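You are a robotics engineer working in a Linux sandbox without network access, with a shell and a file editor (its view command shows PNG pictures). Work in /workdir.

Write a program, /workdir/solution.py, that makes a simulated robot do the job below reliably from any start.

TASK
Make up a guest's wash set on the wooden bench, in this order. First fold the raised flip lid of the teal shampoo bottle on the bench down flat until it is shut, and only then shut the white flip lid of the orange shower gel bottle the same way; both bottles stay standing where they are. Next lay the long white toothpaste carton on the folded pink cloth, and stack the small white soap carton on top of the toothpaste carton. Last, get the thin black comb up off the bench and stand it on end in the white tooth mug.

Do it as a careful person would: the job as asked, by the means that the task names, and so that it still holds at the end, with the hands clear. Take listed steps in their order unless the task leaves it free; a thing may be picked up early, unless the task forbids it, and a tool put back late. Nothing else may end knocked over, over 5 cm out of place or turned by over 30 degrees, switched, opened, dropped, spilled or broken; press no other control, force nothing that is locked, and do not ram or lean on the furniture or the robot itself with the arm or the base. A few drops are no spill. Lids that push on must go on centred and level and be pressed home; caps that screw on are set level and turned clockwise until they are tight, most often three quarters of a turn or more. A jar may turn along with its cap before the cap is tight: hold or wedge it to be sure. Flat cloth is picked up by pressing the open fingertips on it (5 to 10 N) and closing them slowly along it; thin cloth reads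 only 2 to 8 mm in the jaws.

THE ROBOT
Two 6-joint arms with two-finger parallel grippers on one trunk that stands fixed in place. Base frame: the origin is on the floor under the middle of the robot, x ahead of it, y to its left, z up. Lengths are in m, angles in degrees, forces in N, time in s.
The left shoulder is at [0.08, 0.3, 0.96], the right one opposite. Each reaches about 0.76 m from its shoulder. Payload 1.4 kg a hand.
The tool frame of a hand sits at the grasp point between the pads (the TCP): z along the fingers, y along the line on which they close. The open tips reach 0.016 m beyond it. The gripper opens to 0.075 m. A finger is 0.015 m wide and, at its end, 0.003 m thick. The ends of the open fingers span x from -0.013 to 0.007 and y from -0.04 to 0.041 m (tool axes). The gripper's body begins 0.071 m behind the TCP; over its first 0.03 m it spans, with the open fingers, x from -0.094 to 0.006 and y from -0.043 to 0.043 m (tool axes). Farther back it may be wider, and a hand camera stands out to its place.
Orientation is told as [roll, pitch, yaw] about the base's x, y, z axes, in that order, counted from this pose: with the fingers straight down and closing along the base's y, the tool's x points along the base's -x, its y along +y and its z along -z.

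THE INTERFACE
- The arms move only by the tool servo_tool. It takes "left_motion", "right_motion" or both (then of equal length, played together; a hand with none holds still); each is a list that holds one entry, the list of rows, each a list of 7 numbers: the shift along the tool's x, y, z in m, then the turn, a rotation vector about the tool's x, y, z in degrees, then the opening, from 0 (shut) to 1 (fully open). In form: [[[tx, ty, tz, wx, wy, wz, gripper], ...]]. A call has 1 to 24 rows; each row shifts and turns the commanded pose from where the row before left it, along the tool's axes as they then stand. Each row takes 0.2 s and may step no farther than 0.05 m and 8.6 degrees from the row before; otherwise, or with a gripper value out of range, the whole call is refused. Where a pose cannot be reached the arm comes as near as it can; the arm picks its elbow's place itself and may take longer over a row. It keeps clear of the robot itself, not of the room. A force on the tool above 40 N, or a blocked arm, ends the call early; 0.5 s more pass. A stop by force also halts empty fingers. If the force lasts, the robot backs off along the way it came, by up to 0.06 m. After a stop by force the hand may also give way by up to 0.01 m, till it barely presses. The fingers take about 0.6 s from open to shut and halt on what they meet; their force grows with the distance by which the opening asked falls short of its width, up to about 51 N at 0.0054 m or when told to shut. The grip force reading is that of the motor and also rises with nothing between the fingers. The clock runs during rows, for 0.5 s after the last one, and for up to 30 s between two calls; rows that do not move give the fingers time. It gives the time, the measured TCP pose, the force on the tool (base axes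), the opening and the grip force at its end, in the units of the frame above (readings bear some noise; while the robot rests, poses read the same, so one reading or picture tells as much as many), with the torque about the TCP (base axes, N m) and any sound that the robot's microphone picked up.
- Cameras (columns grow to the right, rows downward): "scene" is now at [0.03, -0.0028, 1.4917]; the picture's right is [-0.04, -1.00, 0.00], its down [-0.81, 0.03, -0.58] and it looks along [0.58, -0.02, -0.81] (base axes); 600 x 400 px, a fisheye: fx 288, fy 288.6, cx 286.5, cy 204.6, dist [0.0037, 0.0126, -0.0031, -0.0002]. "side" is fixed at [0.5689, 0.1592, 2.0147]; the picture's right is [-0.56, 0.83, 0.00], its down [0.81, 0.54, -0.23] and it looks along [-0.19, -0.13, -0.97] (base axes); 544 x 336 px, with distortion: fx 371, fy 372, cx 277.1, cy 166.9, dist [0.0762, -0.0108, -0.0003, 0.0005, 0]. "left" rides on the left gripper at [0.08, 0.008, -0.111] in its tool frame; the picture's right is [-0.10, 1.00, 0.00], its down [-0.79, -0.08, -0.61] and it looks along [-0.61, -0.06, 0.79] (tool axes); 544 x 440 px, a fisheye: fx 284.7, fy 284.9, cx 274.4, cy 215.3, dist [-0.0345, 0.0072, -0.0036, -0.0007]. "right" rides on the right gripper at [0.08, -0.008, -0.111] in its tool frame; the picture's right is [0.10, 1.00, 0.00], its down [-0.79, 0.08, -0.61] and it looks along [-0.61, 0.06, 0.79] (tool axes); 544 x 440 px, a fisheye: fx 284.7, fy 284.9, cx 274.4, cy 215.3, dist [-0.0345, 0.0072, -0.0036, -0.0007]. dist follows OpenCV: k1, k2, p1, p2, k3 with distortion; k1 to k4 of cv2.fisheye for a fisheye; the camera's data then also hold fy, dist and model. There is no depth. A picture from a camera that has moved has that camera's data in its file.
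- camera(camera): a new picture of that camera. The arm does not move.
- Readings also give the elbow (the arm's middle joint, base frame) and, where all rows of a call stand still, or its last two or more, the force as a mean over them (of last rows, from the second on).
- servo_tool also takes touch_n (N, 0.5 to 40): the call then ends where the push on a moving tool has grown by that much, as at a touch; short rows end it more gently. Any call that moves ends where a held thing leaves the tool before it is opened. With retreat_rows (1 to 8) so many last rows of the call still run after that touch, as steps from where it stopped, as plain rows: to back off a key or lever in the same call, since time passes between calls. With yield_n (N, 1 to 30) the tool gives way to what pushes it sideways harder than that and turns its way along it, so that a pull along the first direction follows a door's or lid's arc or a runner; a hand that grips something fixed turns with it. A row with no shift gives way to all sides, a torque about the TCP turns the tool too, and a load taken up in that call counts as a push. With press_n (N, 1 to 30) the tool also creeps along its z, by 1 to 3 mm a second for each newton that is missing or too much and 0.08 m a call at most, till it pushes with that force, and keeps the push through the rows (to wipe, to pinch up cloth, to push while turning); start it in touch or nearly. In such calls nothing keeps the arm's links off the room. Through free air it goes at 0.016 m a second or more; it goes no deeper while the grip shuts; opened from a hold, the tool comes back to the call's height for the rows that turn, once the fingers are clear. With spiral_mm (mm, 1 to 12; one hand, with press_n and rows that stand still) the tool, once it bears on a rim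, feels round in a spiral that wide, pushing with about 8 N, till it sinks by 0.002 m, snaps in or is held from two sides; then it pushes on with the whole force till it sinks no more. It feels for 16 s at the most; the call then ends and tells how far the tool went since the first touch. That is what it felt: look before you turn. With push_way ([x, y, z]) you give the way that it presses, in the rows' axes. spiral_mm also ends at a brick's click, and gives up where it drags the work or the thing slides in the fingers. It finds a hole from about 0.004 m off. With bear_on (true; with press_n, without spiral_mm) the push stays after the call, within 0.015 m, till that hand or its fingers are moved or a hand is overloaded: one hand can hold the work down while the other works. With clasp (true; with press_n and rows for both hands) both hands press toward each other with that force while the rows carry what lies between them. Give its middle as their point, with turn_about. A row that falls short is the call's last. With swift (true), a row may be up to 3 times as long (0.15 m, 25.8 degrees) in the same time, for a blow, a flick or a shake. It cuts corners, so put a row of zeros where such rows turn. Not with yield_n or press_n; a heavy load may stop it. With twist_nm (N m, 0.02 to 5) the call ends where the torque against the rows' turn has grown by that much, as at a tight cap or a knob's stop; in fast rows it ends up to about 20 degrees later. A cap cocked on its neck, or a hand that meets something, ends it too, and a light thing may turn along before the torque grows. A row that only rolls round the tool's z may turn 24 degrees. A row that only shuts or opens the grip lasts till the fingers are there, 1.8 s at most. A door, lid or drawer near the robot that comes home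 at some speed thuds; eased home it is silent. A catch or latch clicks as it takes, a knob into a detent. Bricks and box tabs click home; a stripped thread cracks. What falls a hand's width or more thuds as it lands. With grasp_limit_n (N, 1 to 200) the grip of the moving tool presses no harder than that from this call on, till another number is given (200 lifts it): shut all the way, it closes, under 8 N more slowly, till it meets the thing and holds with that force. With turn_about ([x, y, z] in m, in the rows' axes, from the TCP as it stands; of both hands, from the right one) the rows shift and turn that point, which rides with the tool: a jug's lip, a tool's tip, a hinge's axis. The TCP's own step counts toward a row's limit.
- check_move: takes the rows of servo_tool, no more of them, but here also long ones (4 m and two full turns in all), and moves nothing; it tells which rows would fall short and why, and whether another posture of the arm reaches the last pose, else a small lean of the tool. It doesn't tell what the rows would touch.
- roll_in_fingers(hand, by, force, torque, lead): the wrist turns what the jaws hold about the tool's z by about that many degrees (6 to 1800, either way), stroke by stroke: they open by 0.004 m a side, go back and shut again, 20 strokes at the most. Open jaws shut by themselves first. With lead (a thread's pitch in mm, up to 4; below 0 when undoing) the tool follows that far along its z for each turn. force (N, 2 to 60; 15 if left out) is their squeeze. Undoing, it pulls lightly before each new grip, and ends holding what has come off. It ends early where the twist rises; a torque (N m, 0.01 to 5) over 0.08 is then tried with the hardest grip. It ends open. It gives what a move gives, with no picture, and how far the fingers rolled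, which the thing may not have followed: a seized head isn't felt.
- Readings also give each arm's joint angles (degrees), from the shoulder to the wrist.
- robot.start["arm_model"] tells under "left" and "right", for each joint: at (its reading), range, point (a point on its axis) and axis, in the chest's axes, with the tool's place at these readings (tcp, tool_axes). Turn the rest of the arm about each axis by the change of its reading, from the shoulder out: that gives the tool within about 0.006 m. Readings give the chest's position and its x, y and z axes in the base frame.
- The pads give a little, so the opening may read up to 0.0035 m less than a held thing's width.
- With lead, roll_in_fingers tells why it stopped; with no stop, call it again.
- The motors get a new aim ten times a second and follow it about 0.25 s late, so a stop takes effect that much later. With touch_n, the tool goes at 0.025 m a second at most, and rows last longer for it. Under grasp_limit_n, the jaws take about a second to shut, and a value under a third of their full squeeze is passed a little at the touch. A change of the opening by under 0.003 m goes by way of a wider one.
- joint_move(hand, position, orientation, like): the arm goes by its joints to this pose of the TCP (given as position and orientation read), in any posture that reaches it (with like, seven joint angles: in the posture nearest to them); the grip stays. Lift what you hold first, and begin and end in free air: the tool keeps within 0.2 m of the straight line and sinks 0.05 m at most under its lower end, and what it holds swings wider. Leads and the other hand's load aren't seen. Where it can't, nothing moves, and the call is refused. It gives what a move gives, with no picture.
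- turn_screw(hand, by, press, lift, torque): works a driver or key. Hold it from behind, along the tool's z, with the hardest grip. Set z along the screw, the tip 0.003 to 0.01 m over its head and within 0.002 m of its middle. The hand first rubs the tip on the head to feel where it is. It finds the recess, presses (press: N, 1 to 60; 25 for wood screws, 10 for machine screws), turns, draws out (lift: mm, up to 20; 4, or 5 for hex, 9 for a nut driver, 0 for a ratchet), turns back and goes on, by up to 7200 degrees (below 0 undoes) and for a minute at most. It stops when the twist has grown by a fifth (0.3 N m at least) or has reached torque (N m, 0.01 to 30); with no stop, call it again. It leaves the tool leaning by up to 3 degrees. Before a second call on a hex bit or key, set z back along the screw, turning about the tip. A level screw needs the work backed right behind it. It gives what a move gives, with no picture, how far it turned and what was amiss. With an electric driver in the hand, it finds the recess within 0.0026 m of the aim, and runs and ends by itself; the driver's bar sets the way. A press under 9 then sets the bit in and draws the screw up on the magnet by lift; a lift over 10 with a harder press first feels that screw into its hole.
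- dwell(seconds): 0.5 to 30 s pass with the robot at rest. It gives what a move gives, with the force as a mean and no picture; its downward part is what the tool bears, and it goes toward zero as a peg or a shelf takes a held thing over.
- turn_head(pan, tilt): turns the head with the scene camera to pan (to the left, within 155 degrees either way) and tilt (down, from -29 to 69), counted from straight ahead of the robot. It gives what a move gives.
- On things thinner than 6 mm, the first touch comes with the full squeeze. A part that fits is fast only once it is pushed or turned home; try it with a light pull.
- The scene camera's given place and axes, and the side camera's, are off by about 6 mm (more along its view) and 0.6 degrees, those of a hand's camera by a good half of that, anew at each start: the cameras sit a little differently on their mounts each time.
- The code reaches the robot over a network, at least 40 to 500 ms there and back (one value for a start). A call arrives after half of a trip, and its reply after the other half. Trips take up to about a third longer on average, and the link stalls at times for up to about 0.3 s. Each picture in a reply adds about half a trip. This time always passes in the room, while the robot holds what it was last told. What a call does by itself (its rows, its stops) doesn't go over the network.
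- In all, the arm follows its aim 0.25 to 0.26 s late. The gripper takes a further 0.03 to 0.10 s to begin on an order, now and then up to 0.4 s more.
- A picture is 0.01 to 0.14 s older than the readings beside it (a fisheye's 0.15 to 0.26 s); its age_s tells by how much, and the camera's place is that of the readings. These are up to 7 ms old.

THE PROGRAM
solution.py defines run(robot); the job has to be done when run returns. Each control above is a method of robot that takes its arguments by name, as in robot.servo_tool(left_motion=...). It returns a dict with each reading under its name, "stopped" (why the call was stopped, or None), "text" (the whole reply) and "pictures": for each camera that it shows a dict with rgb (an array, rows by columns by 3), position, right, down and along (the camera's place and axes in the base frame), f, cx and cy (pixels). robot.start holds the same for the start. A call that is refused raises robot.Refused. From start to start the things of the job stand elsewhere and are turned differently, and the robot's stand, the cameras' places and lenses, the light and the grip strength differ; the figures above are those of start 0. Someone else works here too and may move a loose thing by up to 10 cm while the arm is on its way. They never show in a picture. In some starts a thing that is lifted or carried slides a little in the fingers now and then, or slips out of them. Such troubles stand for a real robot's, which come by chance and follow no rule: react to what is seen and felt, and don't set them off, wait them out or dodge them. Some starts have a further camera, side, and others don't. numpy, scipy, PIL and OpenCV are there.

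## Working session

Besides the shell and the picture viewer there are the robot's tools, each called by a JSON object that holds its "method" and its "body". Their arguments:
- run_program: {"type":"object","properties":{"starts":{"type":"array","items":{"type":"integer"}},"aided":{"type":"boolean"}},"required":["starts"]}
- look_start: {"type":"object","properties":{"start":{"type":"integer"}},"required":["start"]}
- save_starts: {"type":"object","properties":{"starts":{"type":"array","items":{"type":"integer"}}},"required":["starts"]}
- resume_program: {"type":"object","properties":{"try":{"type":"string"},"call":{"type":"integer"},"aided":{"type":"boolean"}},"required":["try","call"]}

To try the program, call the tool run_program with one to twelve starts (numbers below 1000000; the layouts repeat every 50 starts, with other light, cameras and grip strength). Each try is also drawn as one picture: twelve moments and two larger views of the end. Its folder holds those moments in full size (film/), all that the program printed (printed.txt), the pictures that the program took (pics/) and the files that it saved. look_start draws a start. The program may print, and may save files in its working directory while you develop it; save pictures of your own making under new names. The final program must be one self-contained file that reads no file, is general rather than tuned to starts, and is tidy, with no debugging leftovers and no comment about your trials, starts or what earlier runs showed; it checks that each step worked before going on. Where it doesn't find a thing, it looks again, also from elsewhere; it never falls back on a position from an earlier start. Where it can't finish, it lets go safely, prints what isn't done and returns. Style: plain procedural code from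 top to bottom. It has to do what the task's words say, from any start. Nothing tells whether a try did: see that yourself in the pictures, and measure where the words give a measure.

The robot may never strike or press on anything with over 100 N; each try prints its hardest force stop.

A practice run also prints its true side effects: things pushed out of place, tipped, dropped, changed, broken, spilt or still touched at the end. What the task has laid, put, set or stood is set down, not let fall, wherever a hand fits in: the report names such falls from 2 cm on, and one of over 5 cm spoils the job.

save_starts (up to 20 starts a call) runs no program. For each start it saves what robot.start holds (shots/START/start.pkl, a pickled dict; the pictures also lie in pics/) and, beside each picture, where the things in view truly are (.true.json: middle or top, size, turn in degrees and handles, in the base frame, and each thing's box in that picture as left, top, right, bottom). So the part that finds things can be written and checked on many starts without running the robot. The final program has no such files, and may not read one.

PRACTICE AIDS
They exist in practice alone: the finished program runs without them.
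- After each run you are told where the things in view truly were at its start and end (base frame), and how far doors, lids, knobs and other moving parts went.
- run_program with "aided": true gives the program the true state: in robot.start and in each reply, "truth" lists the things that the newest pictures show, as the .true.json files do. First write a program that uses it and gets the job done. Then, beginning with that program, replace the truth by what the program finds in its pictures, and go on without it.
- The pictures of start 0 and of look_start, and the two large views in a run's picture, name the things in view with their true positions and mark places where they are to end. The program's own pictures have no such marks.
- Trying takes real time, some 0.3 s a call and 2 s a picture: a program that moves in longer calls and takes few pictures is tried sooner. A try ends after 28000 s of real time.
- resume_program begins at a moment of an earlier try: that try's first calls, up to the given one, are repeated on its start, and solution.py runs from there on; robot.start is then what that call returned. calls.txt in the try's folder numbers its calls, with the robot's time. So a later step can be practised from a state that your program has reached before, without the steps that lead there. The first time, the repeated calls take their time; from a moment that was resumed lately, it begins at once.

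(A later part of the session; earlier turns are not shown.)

View /workdir/view/a.png

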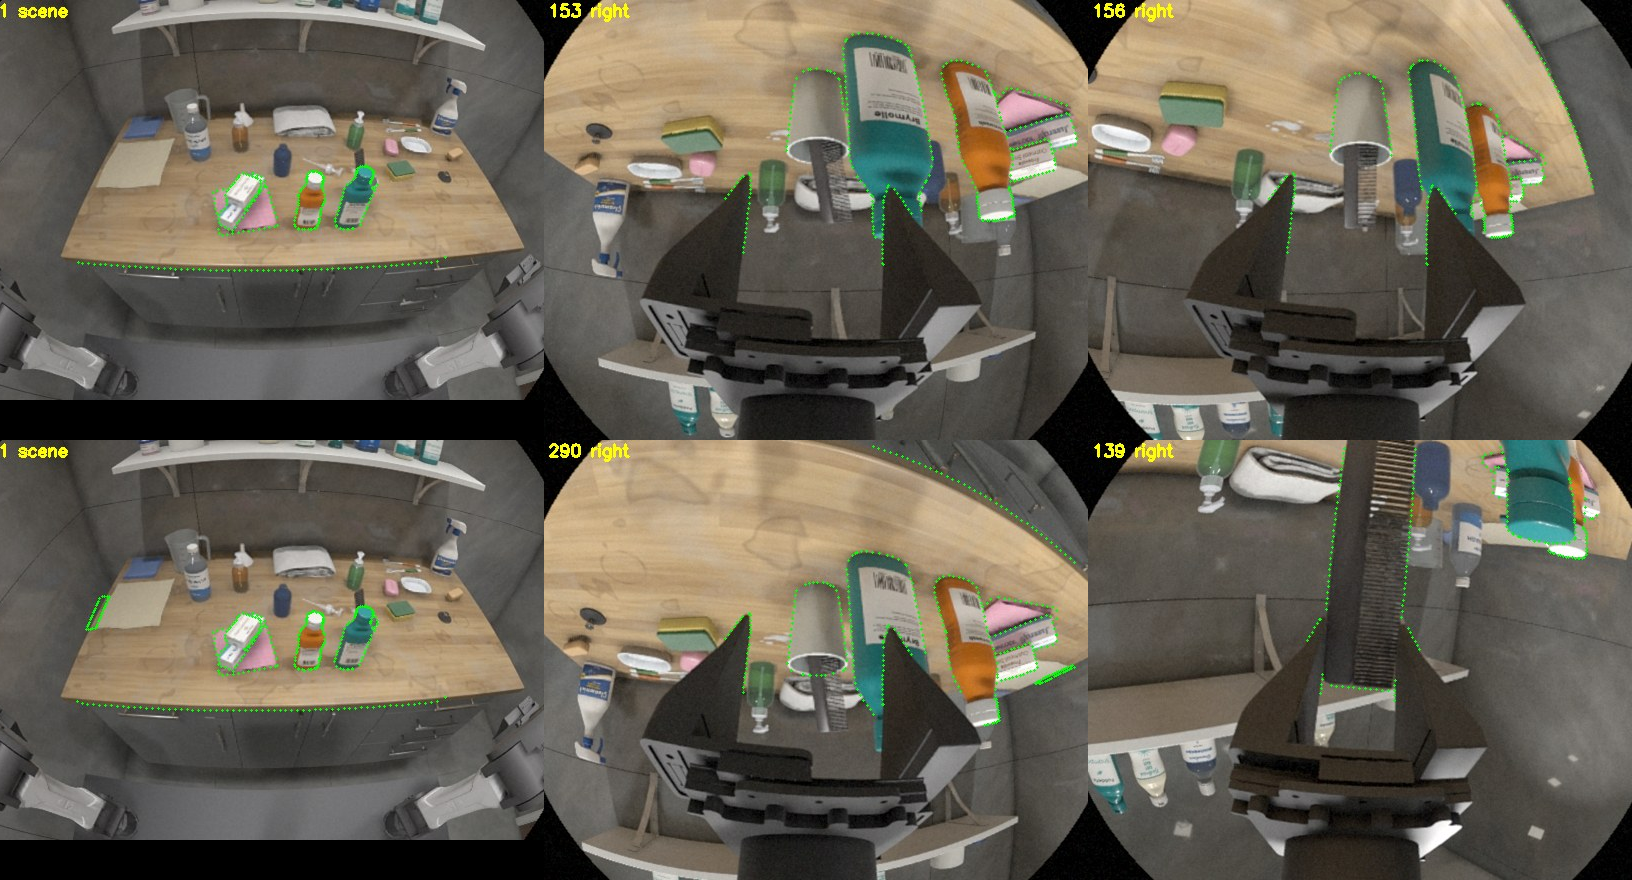

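```bash
cd /workdir && wc -l src/*.py && cat src/a_model.py src/b_belief.py
```

```text
  217 src/a_model.py
  171 src/b_belief.py
  316 src/c_vision.py
  266 src/d_plan.py
  167 src/e_move.py
  363 src/f_task.py
 1500 total
"""Make up a guest's wash set: shut two flip lids, stack two cartons on the cloth, stand the comb in the mug.

The outlines of the things in the pictures feed one Kalman filter, which holds where the things are and how
far the arms and cameras lie from their readings. Grasps and paths are chosen against that model of the bench.
Poses are 4 x 4 matrices in the base frame; lengths are in metres and angles in radians.
"""
import copy
import itertools

import cv2
import numpy as np
from scipy.sparse.csgraph import dijkstra
from scipy.spatial import ConvexHull
from scipy.spatial.transform import Rotation

HANDS = ("left", "right")
DEG = np.pi / 180
BENCH_TOP = 0.85
FULL_GAP = 0.075
X, Y, Z = 0, 1, 2


# ---------------------------------------------------------------- poses

def shift(x=0.0, y=0.0, z=0.0):
    offset = np.stack(np.broadcast_arrays(x, y, z), -1)
    pose = np.tile(np.eye(4), offset.shape[:-1] + (1, 1))
    pose[..., :3, 3] = offset
    return pose


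def turn(axis, angle):
    i, j = (axis + 1) % 3, (axis + 2) % 3
    pose = np.tile(np.eye(4), np.shape(angle) + (1, 1))
    pose[..., i, i] = pose[..., j, j] = np.cos(angle)
    pose[..., j, i], pose[..., i, j] = np.sin(angle), -np.sin(angle)
    return pose


def inverse(pose):
    return np.linalg.inv(pose)


def placed(pose, points):
    return points @ np.swapaxes(pose[..., :3, :3], -1, -2) + pose[..., None, :3, 3]


def length(vectors):
    return np.sqrt(np.einsum("...i,...i", vectors, vectors))


def unit(vectors):
    return vectors / (length(vectors)[..., None] + 1e-12)


def heading(pose):
    return np.arctan2(pose[..., 1, 0], pose[..., 0, 0])


def difference(start, end):
    """The shift and the rotation vector from one pose to another, in the axes of the first."""
    step = inverse(start) @ end
    return step[..., :3, 3], Rotation.from_matrix(step[..., :3, :3]).as_rotvec()


def combinations(*values):
    return np.array(list(itertools.product(*values)), float).T


DOWN = turn(Y, np.pi)


# ---------------------------------------------------------------- the arms' geometry

SHOULDER = {"left": shift(0.06, 0.3, 0.96), "right": shift(0.06, -0.3, 0.96)}
OFFSET, UPPER_ARM, FOREARM, WRIST = 0.02, 0.264, 0.2523, 0.0738
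JOINTS = ((shift(), Z), (shift(x=OFFSET), Y), (shift(z=UPPER_ARM), Y), (shift(z=FOREARM), Y),
          (shift(z=WRIST), X), (shift(), Z))
FLANGE = shift(0.044, 0.0, 0.1668)
LOWEST = np.array([-140, -88, 18, -74, -88, -118]) * DEG
HIGHEST = np.array([140, 118, 161, 101.7, 88, 118]) * DEG
PARKED = {"left": np.array([70, 0, 85, 85, 0, 0]) * DEG, "right": np.array([-70, 0, 85, 85, 0, 0]) * DEG}


def links(hand, joints):
    """The frames of the six links, then that of the tool."""
    frames, frame = [], SHOULDER[hand]
    for i, (offset, axis) in enumerate(JOINTS):
        frame = frame @ offset @ turn(axis, joints[..., i])
        frames.append(frame)
    return frames + [frame @ FLANGE]


def joints_for(hand, pose):
    """The joint angles for a tool pose; one that lies too far gives a straight elbow."""
    wrist = inverse(SHOULDER[hand]) @ pose @ inverse(FLANGE)
    azimuth = np.arctan2(wrist[..., 1, 3], wrist[..., 0, 3])
    wrist = turn(Z, -azimuth) @ wrist
    pitch = np.arctan2(wrist[..., 0, 2], wrist[..., 2, 2]) % (2 * np.pi)
    yaw = -np.arcsin(np.clip(wrist[..., 1, 2], -1, 1))
    roll = heading(turn(X, -yaw) @ turn(Y, -pitch) @ wrist)
    out = wrist[..., 0, 3] - OFFSET - WRIST * np.sin(pitch)
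    up = wrist[..., 2, 3] - WRIST * np.cos(pitch)
    bend = np.clip((out ** 2 + up ** 2 - UPPER_ARM ** 2 - FOREARM ** 2) / (2 * UPPER_ARM * FOREARM), -1, 1)
    elbow = np.arccos(bend)
    shoulder = np.arctan2(out, up) - np.arctan2(FOREARM * np.sin(elbow), UPPER_ARM + FOREARM * bend)
    return np.stack([azimuth, shoulder, elbow, pitch - shoulder - elbow, yaw, roll], -1)


def joint_room(joints):
    return np.minimum(joints - LOWEST, HIGHEST - joints).min(-1)


def joint_twists(hand, joints):
    """What a unit turn of each joint does to the tool: rows of (shift at the base's origin, turn)."""
    frames = links(hand, joints)
    axes = np.stack([frame[..., :3, axis] for frame, (_, axis) in zip(frames, JOINTS)], -2)
    origins = np.stack([frame[..., :3, 3] for frame in frames[:6]], -2)
    return np.concatenate([np.cross(origins, axes), axes], -1)


def weight_levers(hand, joints):
    """The lever of the hand's weight about each joint, which is what makes the joint sag."""
    twists = joint_twists(hand, joints)
    middle = placed(links(hand, joints)[-1], np.array([[-0.044, 0.0, -0.11]]))
    return -(twists[..., :3] + np.cross(twists[..., 3:], middle))[..., Z]


# ---------------------------------------------------------------- shapes, as convex solids

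def block(xs, ys, zs):
    return combinations(xs, ys, zs).T


def box(size_x, size_y, height, corner=0.0):
    xs, ys, inset = np.array([-size_x, size_x]) / 2, np.array([-size_y, size_y]) / 2, np.array([corner, -corner])
    return np.concatenate([block(xs, ys + inset, (0, height)), block(xs + inset, ys, (0, height))])


def drum(*rings):
    """Points on level rings, each given as (height, radius along x, radius along y, squareness)."""
    angles = np.arange(24) * np.pi / 12
    circle = np.stack([np.cos(angles), np.sin(angles)], -1)
    return np.concatenate([np.c_[np.sign(circle) * abs(circle) ** (2 / power) * [along_x, along_y], np.full(24, z)]
                           for z, along_x, along_y, power in rings])


def solid(points, colour=None, radius=0.0):
    """The hull of some points grown by a radius: its planes, its edges in short pieces, and points all over it."""
    points = np.array(points, float)
    ball = unit(block(*[(-1, 0, 1)] * 3))
    hull = ConvexHull((points[:, None] + radius * ball).reshape(-1, 3) if radius else points)
    ends, faces = [], []
    for face, corner in itertools.product(range(len(hull.simplices)), range(3)):
        other = hull.neighbors[face, corner]
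        if colour and other > face and not np.allclose(hull.equations[face], hull.equations[other], atol=1e-6):
            a, b = hull.points[np.delete(hull.simplices[face], corner)]
            marks = np.linspace(a, b, 2 + int(length(b - a) / 0.02))
            ends += list(zip(marks, marks[1:]))
            faces += [hull.equations[[face, other]]] * (len(marks) - 1)
    between = np.linspace(points[:, None], points[None], 16).reshape(-1, 3)
    skin = np.concatenate([np.unique(points, axis=0),
                           between[np.unique(np.round(between / 0.018), axis=0, return_index=True)[1]]])
    middle = (hull.min_bound + hull.max_bound) / 2
    return {"colour": colour, "radius": radius, "planes": np.unique(hull.equations.round(5), axis=0),
            "ends": np.array(ends), "faces": np.array(faces), "skin": skin,
            "middle": middle, "size": length(hull.points - middle).max()}


SHAMPOO, GEL, CLOTH, MUG = "shampoo bottle", "shower gel bottle", "pink cloth", "tooth mug"
PASTE, SOAP, COMB, BENCH = "toothpaste carton", "soap carton", "comb", "bench"
THINGS = (SHAMPOO, GEL, CLOTH, MUG, COMB, PASTE, SOAP)

# A thing's own frame lies in the middle of its foot. A bottle's hinge is on its -x side.
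SIZE = {SHAMPOO: (0.044, 0.076, 0.196), GEL: (0.042, 0.068, 0.177), CLOTH: (0.161, 0.168, 0.02),
        MUG: (0.057, 0.057, 0.1), PASTE: (0.185, 0.042, 0.038), SOAP: (0.092, 0.062, 0.034),
        COMB: (0.175, 0.04, 0.004)}
CAP_RADIUS = {SHAMPOO: 0.0203, GEL: 0.0197}
SHAPES = {
    SHAMPOO: [solid(drum((0.0, 0.019, 0.035, 2.6), (0.006, 0.022, 0.0374, 2.6), (0.14, 0.022, 0.0374, 2.6),
                         (0.15, 0.021, 0.0345, 2.5), (0.16, 0.0195, 0.028, 2.3), (0.172, 0.018, 0.02, 2)), "teal"),
              solid(drum((0.17, 0.0195, 0.0195, 2), (0.181, 0.0203, 0.0203, 2), (0.196, 0.0203, 0.0203, 2)), "teal")],
    GEL: [solid(drum((0.0, 0.018, 0.031, 2.6), (0.006, 0.021, 0.0337, 2.6), (0.035, 0.021, 0.0337, 2.6),
                     (0.073, 0.02, 0.03, 2.6)), "orange"),
          solid(drum((0.07, 0.02, 0.03, 2.6), (0.105, 0.021, 0.0337, 2.6), (0.12, 0.021, 0.0333, 2.6),
                     (0.13, 0.02, 0.0303, 2.5), (0.15, 0.018, 0.0207, 2.1), (0.162, 0.0165, 0.0165, 2)), "orange"),
          solid(drum((0.162, 0.0197, 0.0197, 2), (0.177, 0.0197, 0.0197, 2)), "bright")],
    CLOTH: [solid(box(0.156, 0.163, 0.017), "pink")],
    MUG: [solid(drum((0.0, 0.0285, 0.0285, 2), (0.1, 0.035, 0.035, 2)), "white")],
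    PASTE: [solid(box(*SIZE[PASTE]), "striped")],
    SOAP: [solid(box(0.0905, 0.0605, 0.0335, corner=0.003), "white")],
    COMB: [solid(box(*SIZE[COMB]), "black")],
    BENCH: [solid(block((0.0, 0.5), (-0.55, 0.55), (-0.03, 0.0)), "wood")],
}
LIDS = {name: solid(drum((0.0, radius, radius, 2), (0.009, radius, radius, 2)) + [radius, 0, 0], colour)
        for (name, radius), colour in zip(CAP_RADIUS.items(), ("teal", "bright"))}
HINGES = {name: shift(-radius, 0.0, SIZE[name][Z]) for name, radius in CAP_RADIUS.items()}
LID_OPEN = 110 * DEG
# All that the comb can take up over the mug's mouth, whichever way it leans.
COMB_SWAY = solid(drum((0.1, 0.03, 0.03, 2), (0.18, 0.058, 0.058, 2)))

FINGERTIP = np.array([[0.006, 0, 0.016], [0.005, 0.002, 0.016], [-0.005, 0, 0.016], [-0.005, 0.002, 0.016],
                      [0.007, 0, 0.01], [0.007, 0.003, 0.01], [-0.009, 0, 0.012],
                      [0.007, 0, -0.012], [0.007, 0.007, -0.012], [-0.027, 0, -0.012], [-0.027, 0.005, -0.012]])
FINGER_ROOT = np.concatenate([FINGERTIP[-4:], block((-0.088, 0.007), (0.0, 0.024), (-0.062, -0.05))])
FINGERS = [(side, solid(points * [1, side, 1], colour))
           for side in (-1, 1) for points, colour in ((FINGERTIP, "dark"), (FINGER_ROOT, None))]
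LINK_SHAPES = [(1, solid([[0, 0, 0], [0, 0, UPPER_ARM]], radius=0.055)),
               (2, solid([[0, 0, 0], [-0.04, 0, 0.06], [0, 0, FOREARM]], radius=0.045)),
               (3, solid([[0, 0, 0], [-0.055, 0, 0.02], [-0.068, 0, WRIST], [0, 0, WRIST]], radius=0.038)),
               (6, solid([[-0.044, 0, -0.17], [-0.044, 0, -0.11]], radius=0.033)),
               (6, solid(block((-0.094, 0.006), (-0.043, 0.043), (-0.085, -0.06)))),
               (6, solid(block((-0.096, -0.07), (-0.016, 0.016), (-0.102, -0.085)))),
               (6, solid([[0.088, -0.008, -0.122], [0.088, 0.008, -0.122], [0.0, 0, -0.125]], radius=0.022))]
TRUNK = [solid(block((-0.08, 0.185), (-0.42, 0.42), (0.7, 0.9))), solid(block((-0.07, 0.04), (-0.05, 0.05), (0.9, 1.6)))]


# ---------------------------------------------------------------- what the robot believes

# A body has seven unknowns: its shift, its turn, and how much wider than its shape it looks.
# An arm has eighteen: for each joint a fixed error, a sag under weight, and play that changes as it moves.
BODIES = THINGS + (BENCH, "scene", "left", "right", "left fingers", "right fingers")
SLOTS = {name: 7 * i + np.arange(7) for i, name in enumerate(BODIES)}
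ARM_SLOTS = {hand: 7 * len(BODIES) + 18 * i + np.arange(18) for i, hand in enumerate(HANDS)}
UNKNOWNS = 7 * len(BODIES) + 36
JOINT_PLAY = 0.25 * DEG
SAG = np.array([1e-4, 0.015, 0.02, 0.08, 0.15, 1e-4])
ROUGHNESS = {CLOTH: 0.004, SHAMPOO: 0.0004, GEL: 0.0006, COMB: 0.0003}
SHADED_FOOT = 0.0012

# How unsure a pose is: shifts along and turns about the axes of the base, or of the hand that holds the thing.
JUST_FOUND = (0.012, 0.012, 0.0005, 0.3 * DEG, 0.3 * DEG, 8 * DEG)
DISTURBED = (0.012, 0.012, 0.005, 5 * DEG, 5 * DEG, 8 * DEG)
SET_DOWN = (0.005, 0.005, 0.004, 2 * DEG, 2 * DEG, 3 * DEG)
IN_FINGERS = (0.008, 0.0015, 0.008, 2 * DEG, 6 * DEG, 2 * DEG)

belief = {}
arms = {}
cameras = {}
terrain = {}


def read_pose(reply, hand):
    roll, pitch, yaw = np.radians(reply[hand + "_orientation"])
    return shift(*reply[hand + "_position"]) @ turn(Z, yaw) @ turn(Y, pitch) @ turn(X, roll) @ DOWN


def read_camera(picture):
    pose = shift(*picture["position"])
    pose[:3, :3] = Rotation.from_matrix(np.array([picture[key] for key in ("right", "down", "along")]).T).as_matrix()
    return pose


def put(name, pose, doubt, holder=None):
    """Take a body to be at this pose, in the base frame or a hand's, and forget what was known of its place."""
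    slots = SLOTS[name][:6]
    belief["pose"][name], belief["holder"][name] = pose.copy(), holder
    belief["cov"][slots, :] = belief["cov"][:, slots] = 0
    belief["cov"][slots, slots] = np.square(doubt)


def blur(name, distance, angle):
    slots = SLOTS[name][:6]
    belief["cov"][slots, slots] += np.square([distance] * 3 + [angle] * 3)


def begin(start):
    belief.update(pose={}, holder={}, lid={SHAMPOO: LID_OPEN, GEL: LID_OPEN}, missing=set(THINGS), handled=set(),
                  wider=dict.fromkeys(BODIES, 0.0), joint={hand: np.zeros(18) for hand in HANDS},
                  cov=np.eye(UNKNOWNS) * 0.0007 ** 2)
    terrain.update(height=np.zeros(TERRAIN_GRID.shape[:2]), views=[])
    cameras["scene"] = {"mount": read_camera(start["pictures"]["scene"]), "tints": 0}
    put("scene", cameras["scene"]["mount"], [0.006] * 3 + [0.6 * DEG] * 3)
    for hand in HANDS:
        pose = read_pose(start, hand)
        joints = joints_for(hand, pose)
        arms[hand] = {"joints": joints, "aim": joints, "droop": np.zeros(6), "way": np.zeros(6),
                      "opening": 1.0, "gap": start[hand + "_finger_gap"]}
        cameras[hand] = {"mount": inverse(pose) @ read_camera(start["pictures"][hand]), "tints": 0}
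        put(hand, cameras[hand]["mount"], [0.0035] * 3 + [0.4 * DEG] * 3, hand)
        put(hand + " fingers", shift(), [0.001, 0.0002, 0.001] + [0.1 * DEG] * 3, hand)
        slots = ARM_SLOTS[hand]
        belief["cov"][slots, slots] = np.square(np.r_[[1.5 * DEG] * 6, SAG, [JOINT_PLAY] * 6])


def joint_error(hand, joints):
    fixed, sag, play = belief["joint"][hand].reshape(3, 6)
    return fixed + sag * weight_levers(hand, joints) + play


def true_joints(hand):
    return arms[hand]["joints"] + joint_error(hand, arms[hand]["joints"])


def tool(hand):
    return links(hand, true_joints(hand))[-1]


def pose_of(name):
    holder = belief["holder"][name]
    return tool(holder) @ belief["pose"][name] if holder else belief["pose"][name]


def held_by(hand):
    return next((name for name in THINGS if belief["holder"].get(name) == hand), None)


def note_joints(hand, pose):
    """Take in a new reading of the tool's pose. What was known of the play fades as the joints turn."""
    joints = joints_for(hand, pose)
    kept = np.exp(-abs(joints - arms[hand]["joints"]).max() / 0.6)
    slots = ARM_SLOTS[hand][12:]
    belief["joint"][hand][12:] *= kept
    belief["cov"][slots, :] *= kept
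    belief["cov"][:, slots] *= kept
    belief["cov"][slots, slots] += (1 - kept ** 2) * JOINT_PLAY ** 2
    arms[hand]["joints"] = joints


def twists_of(name):
    """How a body moves with each unknown: a column of (shift at the base's origin, turn) for each."""
    twists, holder = np.zeros((6, UNKNOWNS)), belief["holder"][name]
    axes = tool(holder)[:3, :3] if holder else np.eye(3)
    twists[:3, SLOTS[name][:3]] = axes
    twists[:, SLOTS[name][3:6]] = np.r_[np.cross(pose_of(name)[:3, 3], axes.T).T, axes]
    if holder:
        by_joint = joint_twists(holder, true_joints(holder)).T
        levers = weight_levers(holder, arms[holder]["joints"])
        twists[:, ARM_SLOTS[holder]] = np.c_[by_joint, by_joint * levers, by_joint]
    return twists


def correct(change):
    for name, pose in belief["pose"].items():
        part = change[SLOTS[name]]
        pose[:3, 3] += part[:3]
        pose[:3, :3] = Rotation.from_rotvec(part[3:6]).as_matrix() @ pose[:3, :3]
        belief["wider"][name] += part[6]
    for hand in HANDS:
        belief["joint"][hand] += change[ARM_SLOTS[hand]]


def comb_may_be_in_mug():
    return COMB in belief["handled"] and COMB not in belief["pose"]


def thing_solids(leave_out=()):
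    """The things whose place is known, as (owner, solid, pose)."""
    items = []
    for name in THINGS:
        if name in belief["pose"] and name not in leave_out:
            pose = pose_of(name)
            items += [(name, part, pose) for part in SHAPES[name]]
            if name in LIDS:
                items.append((name, LIDS[name], pose @ HINGES[name] @ turn(Y, -belief["lid"][name])))
    if comb_may_be_in_mug() and COMB not in leave_out:
        items.append((COMB, COMB_SWAY, pose_of(MUG)))
    return items


def finger_solids(hand, pose, gap):
    return [(hand + " fingers", part, pose @ shift(y=side * gap / 2)) for side, part in FINGERS]


def link_solids(hand, frames):
    return [(hand + " arm", part, frames[link]) for link, part in LINK_SHAPES]


def robot_solids(camera):
    """The parts of the robot that can stand in a camera's view."""
    items = []
    for hand in HANDS:
        parts = link_solids(hand, links(hand, true_joints(hand)))
        items += parts[:-1] if hand == camera else parts
        items += finger_solids(hand, pose_of(hand + " fingers"), arms[hand]["gap"])
    return items


def lies_over(name, point, margin=0.0):
    local = placed(inverse(pose_of(name)), point[None])[0]
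    return bool(np.all(abs(local[:2]) < np.array(SIZE[name][:2]) / 2 + margin))


def surface_under(point):
    on_cloth = CLOTH in belief["pose"] and lies_over(CLOTH, point)
    return BENCH_TOP + SIZE[CLOTH][Z] * on_cloth
```

```bash
cd /workdir && cat src/c_vision.py
```

```text
# ---------------------------------------------------------------- pictures

WOOD_TINT = np.array([0.195, -0.28])
TERRAIN_GRID = np.dstack(np.meshgrid(np.arange(0.25, 1.0, 0.01), np.arange(-0.6, 0.6, 0.01), BENCH_TOP, indexing="ij"))

# The colours that a thing shows at some heights above its foot.
COLUMNS = {SHAMPOO: ((0.0, "not wood"), (0.06, "not wood"), (0.12, "teal"), (0.14, "teal")),
           GEL: ((0.0, "not wood"), (0.05, "not wood"), (0.095, "orange"), (0.115, "orange")),
           CLOTH: ((0.005, "pink"), (0.015, "pink")),
           MUG: ((0.0, "white"), (0.033, "white"), (0.066, "white"), (0.1, "white")),
           PASTE: ((0.0, "striped"), (0.019, "striped"), (0.038, "printed")),
           SOAP: ((0.0, "white"), (0.017, "white"), (0.034, "printed")),
           COMB: ((0.002, "black"),)}
WITHIN_REACH = 0.45

# Ways in which a thing can have slid between the pads, in the tool's frame.
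SLIDES = [shift(), shift(x=-0.015), shift(x=0.015), shift(z=0.015), *turn(Y, np.array([-36, -18, 18, 36]) * DEG)]


def ramp(value, low, high):
    return np.clip((value - low) / (high - low), 0, 1)


def colour_maps(camera, rgb):
    """How much each pixel looks like each colour, with the camera's cast judged by the grey room and the wood."""
    logs = np.log(cv2.GaussianBlur(rgb, (0, 0), 0.7) + 6)
    tint, light = logs[..., [0, 2]] - logs[..., [1]], logs.mean(2)
    counts = np.histogram2d(*tint[light > np.log(35)].T, bins=160, range=[[-0.8, 0.8]] * 2)[0]
    cameras[camera]["tints"] = tints = cameras[camera]["tints"] + cv2.GaussianBlur(counts, (0, 0), 2.5) + 1e-3
    paired = (np.sqrt(tints) * np.roll(tints, -np.round(WOOD_TINT * 100).astype(int), (0, 1)))[50:110, 50:110]
    tint -= (np.array(np.unravel_index(paired.argmax(), paired.shape)) - 29.5) / 100
    warm = tint @ WOOD_TINT / (WOOD_TINT @ WOOD_TINT)
    rosy = tint @ [-WOOD_TINT[1], WOOD_TINT[0]] / (WOOD_TINT @ WOOD_TINT)
    wood = ramp(warm, 0.35, 0.75) * ramp(warm, 2.2, 1.6) * ramp(abs(rosy), 0.7, 0.4)
    lit_wood = light[(wood > 0.9) & (warm > 0.8) & (light > np.percentile(light, 97) - 1.1)]
    light -= np.percentile(lit_wood if lit_wood.size > 500 else light, 70)
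    green = ramp(rosy - 0.8 * np.minimum(warm, 0), -0.45, -0.8)
    plain = ramp(warm, 0.85, 0.5) * ramp(warm, -1.3, -0.7) * ramp(rosy, 0.7, 0.35) * (1 - green)
    teal = ramp(warm, -0.4, -1.2) * ramp(rosy, -0.4, -0.9)
    white, bright = plain * ramp(light, -1.2, -0.7), plain * ramp(light, -0.6, -0.15)
    label = 0.45 * (1 - wood) + 0.1 * bright
    maps = {"wood": wood, "not wood": 1 - wood, "pink": ramp(rosy, 0.35, 0.8), "white": white, "bright": bright,
            "striped": np.maximum(white, teal), "printed": np.maximum(bright * ramp(warm, 0.5, 0.3), teal),
            "dark": plain * ramp(light, -0.2, -0.7), "black": ramp(warm, 0.98, 0.68) * ramp(light, 0.2, -0.1),
            "teal": np.maximum(teal, label), "orange": np.maximum(ramp(warm, 1.4, 2.2), label)}
    seam = cv2.getStructuringElement(cv2.MORPH_ELLIPSE, (5, 5))
    maps = {colour: cv2.morphologyEx(image.astype(np.float32), cv2.MORPH_CLOSE, seam) for colour, image in maps.items()}
    return dict(maps, light=light.astype(np.float32))


def view_of(camera, picture):
    pose = read_camera(picture)
    if camera in HANDS:
        note_joints(camera, pose @ inverse(cameras[camera]["mount"]))
    elif not np.allclose(pose, cameras[camera]["mount"], atol=0.002):
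        moved = pose @ inverse(cameras[camera]["mount"]) @ belief["pose"][camera]
        put(camera, moved, [0.005] * 3 + [0.5 * DEG] * 3)
        cameras[camera]["mount"] = pose
    rgb = picture["rgb"].astype(np.float32)
    return {"camera": camera, "lens": picture, "rgb": rgb, "maps": colour_maps(camera, rgb)}


def project(view, eye, points):
    """The pixels of points through a fisheye lens at the pose eye, and whether they lie in the picture."""
    lens, local = view["lens"], (points - eye[:3, 3]) @ eye[:3, :3]
    angle = np.arctan2(length(local[..., :2]), local[..., Z])
    bent = angle * np.polyval(list(lens["dist"])[::-1] + [1], angle ** 2)
    pixels = unit(local[..., :2]) * bent[..., None] * [lens["f"], lens["fy"]] + [lens["cx"], lens["cy"]]
    inside = np.all((pixels > 4) & (pixels < np.array(view["rgb"].shape[1::-1]) - 5), -1)
    return pixels, inside & (angle < 57 * DEG)


def sample(image, pixels):
    return cv2.remap(image, pixels.astype(np.float32), None, cv2.INTER_LINEAR, borderMode=cv2.BORDER_REPLICATE)


def crosses(part, pose, origin, points, margin, beyond):
    """Whether the sight lines from an origin to points, or on beyond them, pass through a solid grown by a margin."""
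    origin, rays = (origin - pose[:3, 3]) @ pose[:3, :3], (points - origin) @ pose[:3, :3]
    margin, beyond = np.broadcast_to(margin, rays.shape[:-1]), np.broadcast_to(beyond, rays.shape[:-1])
    middle = part["middle"] - origin
    hit = middle @ middle - (unit(rays) @ middle) ** 2 < (part["size"] + 2 * abs(margin)) ** 2
    normals = part["planes"][:, :3].T
    slopes = rays[hit] @ normals + 1e-12
    meets = (margin[hit][:, None] - origin @ normals - part["planes"][:, 3]) / slopes
    enter, leave = np.where(slopes < 0, meets, 0).max(1, initial=0), np.where(slopes > 0, meets, 9).min(1, initial=9)
    hit[hit] = (enter < leave) & ((enter < 1) | beyond[hit])
    return hit


def covered(origin, points, items, margin, beyond=False):
    hits = [crosses(part, pose, origin, points, margin, beyond) for _, part, pose in items]
    return np.any(hits + [np.zeros(points.shape[:-1], bool)], 0)


def silhouette(part, pose, origin):
    """Points on a solid's outline as seen from an origin, about a degree apart, with the way outward at each."""
    facing = part["faces"] @ inverse(pose) @ np.r_[origin, 1] > 0
    a, b = placed(pose, part["ends"][facing[:, 0] != facing[:, 1]].swapaxes(0, 1))
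    spans = length(np.cross(unit(a - origin), unit(b - origin))) + 1e-9
    spacing = min(0.02, spans.sum() / 40 + 1e-3)
    marks = np.arange(spacing / 2, spans.sum(), spacing)
    edge = np.searchsorted(np.cumsum(spans), marks)
    points = b[edge] + (a - b)[edge] * ((np.cumsum(spans)[edge] - marks) / spans[edge])[:, None]
    outward = unit(np.cross((b - a)[edge], points - origin))
    middle = placed(pose, part["middle"][None])
    return points, outward * np.sign(((points - middle) * outward).sum(1))[:, None]


def outlines(view):
    """The points on the bodies' outlines that lie in view, and which of them ought to stand out from their ground."""
    camera = view["camera"]
    eye = pose_of(camera)
    items = thing_solids() + robot_solids(camera) + [(BENCH, SHAPES[BENCH][0], pose_of(BENCH))]
    shown = [(owner, part["colour"], *silhouette(part, pose, eye[:3, 3])) for owner, part, pose in items
             if owner in THINGS + (BENCH, camera + " fingers") and part["colour"]]
    owners, colours = (np.concatenate([np.full(len(entry[2]), entry[i]) for entry in shown]) for i in (0, 1))
    points, outward = (np.concatenate([entry[i] for entry in shown]) for i in (2, 3))
    keep = project(view, eye, points)[1]
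    keep &= (owners != BENCH) | (placed(inverse(pose_of(BENCH)), points)[:, X] < 1e-4)
    rays = points - eye[:3, 3]
    ground = eye[:3, 3] + rays * ((BENCH_TOP - eye[Z, 3]) / np.minimum(rays[:, Z], -1e-6))[:, None]
    ground = placed(inverse(pose_of(BENCH)), ground)
    on_wood = (ground[:, X] > 0.008) & (ground[:, X] < 0.45) & (abs(ground[:, Y]) < 0.6)
    for owner, part, pose in items:
        if owner not in (BENCH, CLOTH):
            own = owners == owner
            keep &= ~crosses(part, pose, eye[:3, 3], points, np.where(own, -0.0004, 0.003), own)
            on_wood &= own | ~crosses(part, pose, eye[:3, 3], points, 0.003, True)
    plain = on_wood | np.isin(colours, ("teal", "orange", "pink", "bright"))
    return owners[keep], colours[keep], points[keep], outward[keep], plain[keep]


def find_edges(view, colours, pixels, normals, reach):
    """How far along its normal, within reach, each outline point's colour ends, and whether it does."""
    def across(image, where, steps):
        line = pixels[where, None] + normals[where, None] * steps[..., None]
        sideways = normals[where, None, ::-1] * [1, -1]
        return sum(sample(image, line + k * sideways) for k in (-1.5, 0, 1.5)) / 3

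    steps = np.arange(-int(reach.max()) - 4, int(reach.max()) + 5)
    profiles = np.zeros((len(pixels), len(steps)))
    for colour in set(colours):
        profiles[colours == colour] = across(view["maps"][colour], colours == colour, steps)
    fall = sum(np.roll(profiles, k, 1) - np.roll(profiles, -k, 1) for k in (1, 2, 3)) / 3
    nearness = abs(steps) / (reach[:, None] + 1)
    best = np.argmax(fall * np.exp(-nearness ** 2 / 2) * (nearness <= 1), 1)
    offsets, fine = steps[best].astype(float), np.linspace(-2.5, 2.5, 11)
    for _ in range(2):
        shades = across(view["rgb"], slice(None), offsets[:, None] + fine)
        change = shades[:, -1:] - shades[:, :1]
        outside = ((shades - shades[:, :1]) * change).sum(2) / (length(change) ** 2 + 1e-6)
        offsets += 2.5 - np.trapezoid(np.clip(outside, 0, 1), fine, axis=1)
    return offsets, (fall[np.arange(len(best)), best] > 0.28) & (length(change[:, 0]) > 10)


def fit(view):
    """Correct the belief by a picture. Gives, for each body, how many outline points match and how many should."""
    camera, information, total = view["camera"], np.linalg.inv(belief["cov"]), np.zeros(UNKNOWNS)
    for widest in (40, 28, 18, 11, 7, 4, 3):
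        owners, colours, points, outward, plain = outlines(view)
        if not len(points):
            return dict.fromkeys(BODIES, (0, 0))
        eye = pose_of(camera)
        pixels = project(view, eye, points)[0]
        along, away = (project(view, eye, points + 1e-5 * way)[0] - pixels
                       for way in (unit(np.cross(outward, points - eye[:3, 3])), outward))
        normals = unit(along[:, ::-1] * [1, -1])
        scale = (normals * away).sum(1) / 1e-5
        normals, scale = normals * np.sign(scale)[:, None], abs(scale)
        slopes, wider, rough = np.zeros((len(points), UNKNOWNS)), np.zeros(len(points)), np.zeros(len(points))
        for name in set(owners):
            own = owners == name
            slopes[own] = np.c_[outward[own], np.cross(points[own], outward[own])] @ (twists_of(name) - twists_of(camera))
            slopes[own, SLOTS[name][6]] = 1
            at_foot = placed(inverse(pose_of(name)), points[own])[:, Z] < 0.004
            wider[own] = belief["wider"][name]
            rough[own] = ROUGHNESS.get(name, 0.0) + SHADED_FOOT * (at_foot & np.isin(colours[own], ("white", "striped")))
        slopes, wider, rough = slopes * scale[:, None], wider * scale, rough * scale
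        reach = np.clip(3 * np.sqrt(((slopes @ belief["cov"]) * slopes).sum(1)), 3, widest) + 2 * rough
        offsets, found = find_edges(view, colours, pixels + normals * wider[:, None], normals, reach)
        scatter, change = np.maximum(reach / 5, 0.7) + rough, np.zeros(UNKNOWNS)
        for _ in range(6):
            weights = found / (scatter ** 2 + (offsets - slopes @ change) ** 2) / 4
            curvature = information + slopes.T @ (slopes * weights[:, None])
            change = np.linalg.solve(curvature, slopes.T @ (weights * offsets) - information @ total)
        total += change
        correct(change)
    belief["cov"] = np.linalg.inv(curvature)
    matched = found & (abs(offsets - slopes @ change) < 1.2 + 0.0004 * scale + 1.5 * rough)
    # A carton's side in deep shade takes on the tint of the wood.
    plain &= ~np.isin(owners, (PASTE, SOAP)) | (sample(view["maps"]["light"], (pixels - 3 * normals)[None])[0] > -0.45)
    view['dbg'] = (pixels, matched, plain, found, owners)  #DBG
    return {name: (int(matched[owners == name].sum()), int((matched | plain)[owners == name].sum())) for name in BODIES}


def search(view, name, xs, ys):
    """The likeliest poses, within these ranges of x and y, at which a thing could stand in a picture."""
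    cell, eye = 0.004, pose_of(view["camera"])
    grid = np.dstack(np.meshgrid(np.arange(*xs, cell), np.arange(*ys, cell), BENCH_TOP, indexing="ij"))
    others = thing_solids((name, CLOTH)) + robot_solids(view["camera"])
    if name != CLOTH and CLOTH in belief["pose"]:
        on_cloth = np.all(abs(placed(inverse(pose_of(CLOTH)), grid)[..., :2]) < np.array(SIZE[CLOTH][:2]) / 2, -1)
        grid[on_cloth, Z] += SIZE[CLOTH][Z] / 2
    filled, seen = np.ones(grid.shape[:2]), np.zeros(grid.shape[:2])
    for height, colour in COLUMNS[name]:
        points = grid + [0, 0, height]
        pixels, clear = project(view, eye, points)
        clear[clear] = ~covered(eye[:3, 3], points[clear], others, 0.004, beyond=True)
        filled = np.minimum(filled, np.where(clear, sample(view["maps"][colour], pixels), 1))
        seen += clear / len(COLUMNS[name])
    evidence = (filled - 0.5) * np.where(filled > 0.5, seen, 1) * (grid[..., X] > pose_of(BENCH)[X, 3])
    marks = np.arange(-34, 35) * cell
    patch = np.dstack(np.meshgrid(marks, marks, 0, indexing="ij"))
    yaws = np.zeros(1) if name in (SHAMPOO, GEL, MUG) else np.arange(-90, 90, 6) * DEG
    scores = []
    for yaw in yaws:
        local = abs(placed(turn(Z, -yaw), patch)[..., :2]) - np.array(SIZE[name][:2]) / 2
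        ends, sides = (local[..., X] > 0) & (local[..., Y] < 0), (local[..., X] < 0) & (local[..., Y] > 0)
        inside, near = local.max(-1) < -0.002, (local.max(-1) > 0.003) & (local.max(-1) < 0.015)
        kernel = inside / inside.sum() - sum((rim & near) / (rim & near).sum() for rim in (ends, sides)) / 2
        scores.append(cv2.filter2D(evidence, -1, kernel, borderType=cv2.BORDER_CONSTANT))
    scores, poses = np.array(scores), []
    while len(poses) < 3 and scores.max() > 0.45:
        k, i, j = np.unravel_index(scores.argmax(), scores.shape)
        poses.append(shift(*grid[i, j, :2], surface_under(grid[i, j]) if name != CLOTH else BENCH_TOP) @ turn(Z, yaws[k]))
        scores[:, length(grid - grid[i, j]) < 0.035] = 0
    return poses


def find_bench(view):
    xs = np.arange(0.2, 0.8, 0.003)
    grid = np.dstack(np.meshgrid(xs, np.arange(-0.3, 0.3, 0.005), BENCH_TOP - 0.03, indexing="ij"))
    wood = sample(view["maps"]["wood"], project(view, pose_of(view["camera"]), grid)[0]).mean(1)
    rise = np.convolve(wood, [1] * 5 + [-1] * 5, "same")
    put(BENCH, shift(xs[rise.argmax()], 0, BENCH_TOP), (0.01, 1e-4, 0.0003, 0.02 * DEG, 0.02 * DEG, 2 * DEG))


def merit(tally):
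    return sum(matched - 0.4 * expected for matched, expected in tally.values())


def guesses(view, name, matched, expected, wanted):
    """Other poses worth trying for a thing, each as (pose, doubt, share of its outline to match, merit to gain)."""
    if belief["holder"].get(name):
        slides = SLIDES if matched < 0.75 * expected else SLIDES[:1]
        return [(slide @ belief["pose"][name], IN_FINGERS, 0.5, 3) for slide in slides if expected >= 10]
    doubt = DISTURBED if name in belief["handled"] else JUST_FOUND
    edge = pose_of(BENCH)[X, 3]
    if name in belief["missing"]:
        same, found = [], search(view, name, (edge - 0.05, edge + WITHIN_REACH), (-0.62, 0.62))
    elif matched < max(0.9 * expected, 12) if wanted else expected >= 15 and matched < 0.6 * expected:
        x, y = pose_of(name)[:2, 3]
        same = [(pose_of(name), doubt, 0.6, 3)] if expected >= 15 else []
        found = search(view, name, (x - 0.2, min(x + 0.2, edge + WITHIN_REACH + 0.05)), (y - 0.2, y + 0.2))
    else:
        return []
    taken = [name in belief["holder"] and clutter_at(pose[:3, 3]) > 0 for pose in found]
    return same + [(pose, doubt, 0.85 if on_clutter else 0.65, 8) for pose, on_clutter in zip(found, taken)]


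def take_in(view, target=None):
    """Fit a picture, seeking anew each thing that is missing or doesn't match. Gives the things that it confirms."""
    for name in set(THINGS) & set(belief["pose"]):
        blur(name, *((0.0005, 0.4 * DEG) if belief["holder"][name] else (0.0001, 0.05 * DEG)))
    prior = copy.deepcopy(belief)
    tally = fit(view)
    for name in THINGS:
        for pose, doubt, share, gain in guesses(view, name, *tally[name], name == target):
            best = copy.deepcopy(belief)
            belief.update(copy.deepcopy(prior))
            put(name, pose, doubt, belief["holder"].get(name))
            start = copy.deepcopy(belief)
            trial = fit(view)
            if confirmed(trial, name, share) and merit(trial) > merit(tally) + gain + 0.08 * trial[name][1]:
                prior, tally = start, trial
            else:
                belief.update(best)
    if merit(tally) <= 0:
        belief.update(prior)
        return set()
    seen = {name for name in THINGS if confirmed(tally, name)}
    belief["missing"] -= seen
    belief["missing"] |= {name for name in THINGS if tally[name][1] >= 25 and tally[name][0] < 0.25 * tally[name][1]
                          and not belief["holder"][name]}
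    return seen


def confirmed(tally, name, share=0.5):
    matched, expected = tally[name]
    return matched >= max(10, share * expected)


def clutter_at(points):
    cells = np.round((points[..., :2] - TERRAIN_GRID[0, 0, :2]) / 0.01).astype(int)
    cells = np.clip(cells, 0, np.array(terrain["height"].shape) - 1)
    return terrain["height"][cells[..., X], cells[..., Y]]


def map_clutter(views):
    """The height of whatever else stands on the bench: all that no picture shows to be bare or a known thing."""
    levels = np.arange(0.005, 0.26, 0.02)
    filled, seen = np.ones((len(levels),) + TERRAIN_GRID.shape[:2], bool), False
    for view, eye, robot_parts in views:
        for level, height in enumerate(levels):
            points = TERRAIN_GRID + [0, 0, height]
            pixels, clear = project(view, eye, points)
            clear[clear] = ~covered(eye[:3, 3], points[clear], robot_parts, 0.01)
            explained = covered(eye[:3, 3], points, thing_solids(), 0.01, beyond=True)
            filled[level] &= ~(clear & (explained | (sample(view["maps"]["wood"], pixels) > 0.5)))
            seen = seen | (clear & (level == 0))
    standing = seen & (TERRAIN_GRID[..., X] > pose_of(BENCH)[X, 3] + 0.02)
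    height = (np.cumprod(filled, 0).sum(0) * 0.02 * standing).astype(np.float32)
    terrain["height"] = cv2.dilate(cv2.erode(height, np.ones((3, 3))), np.ones((5, 5)))
```

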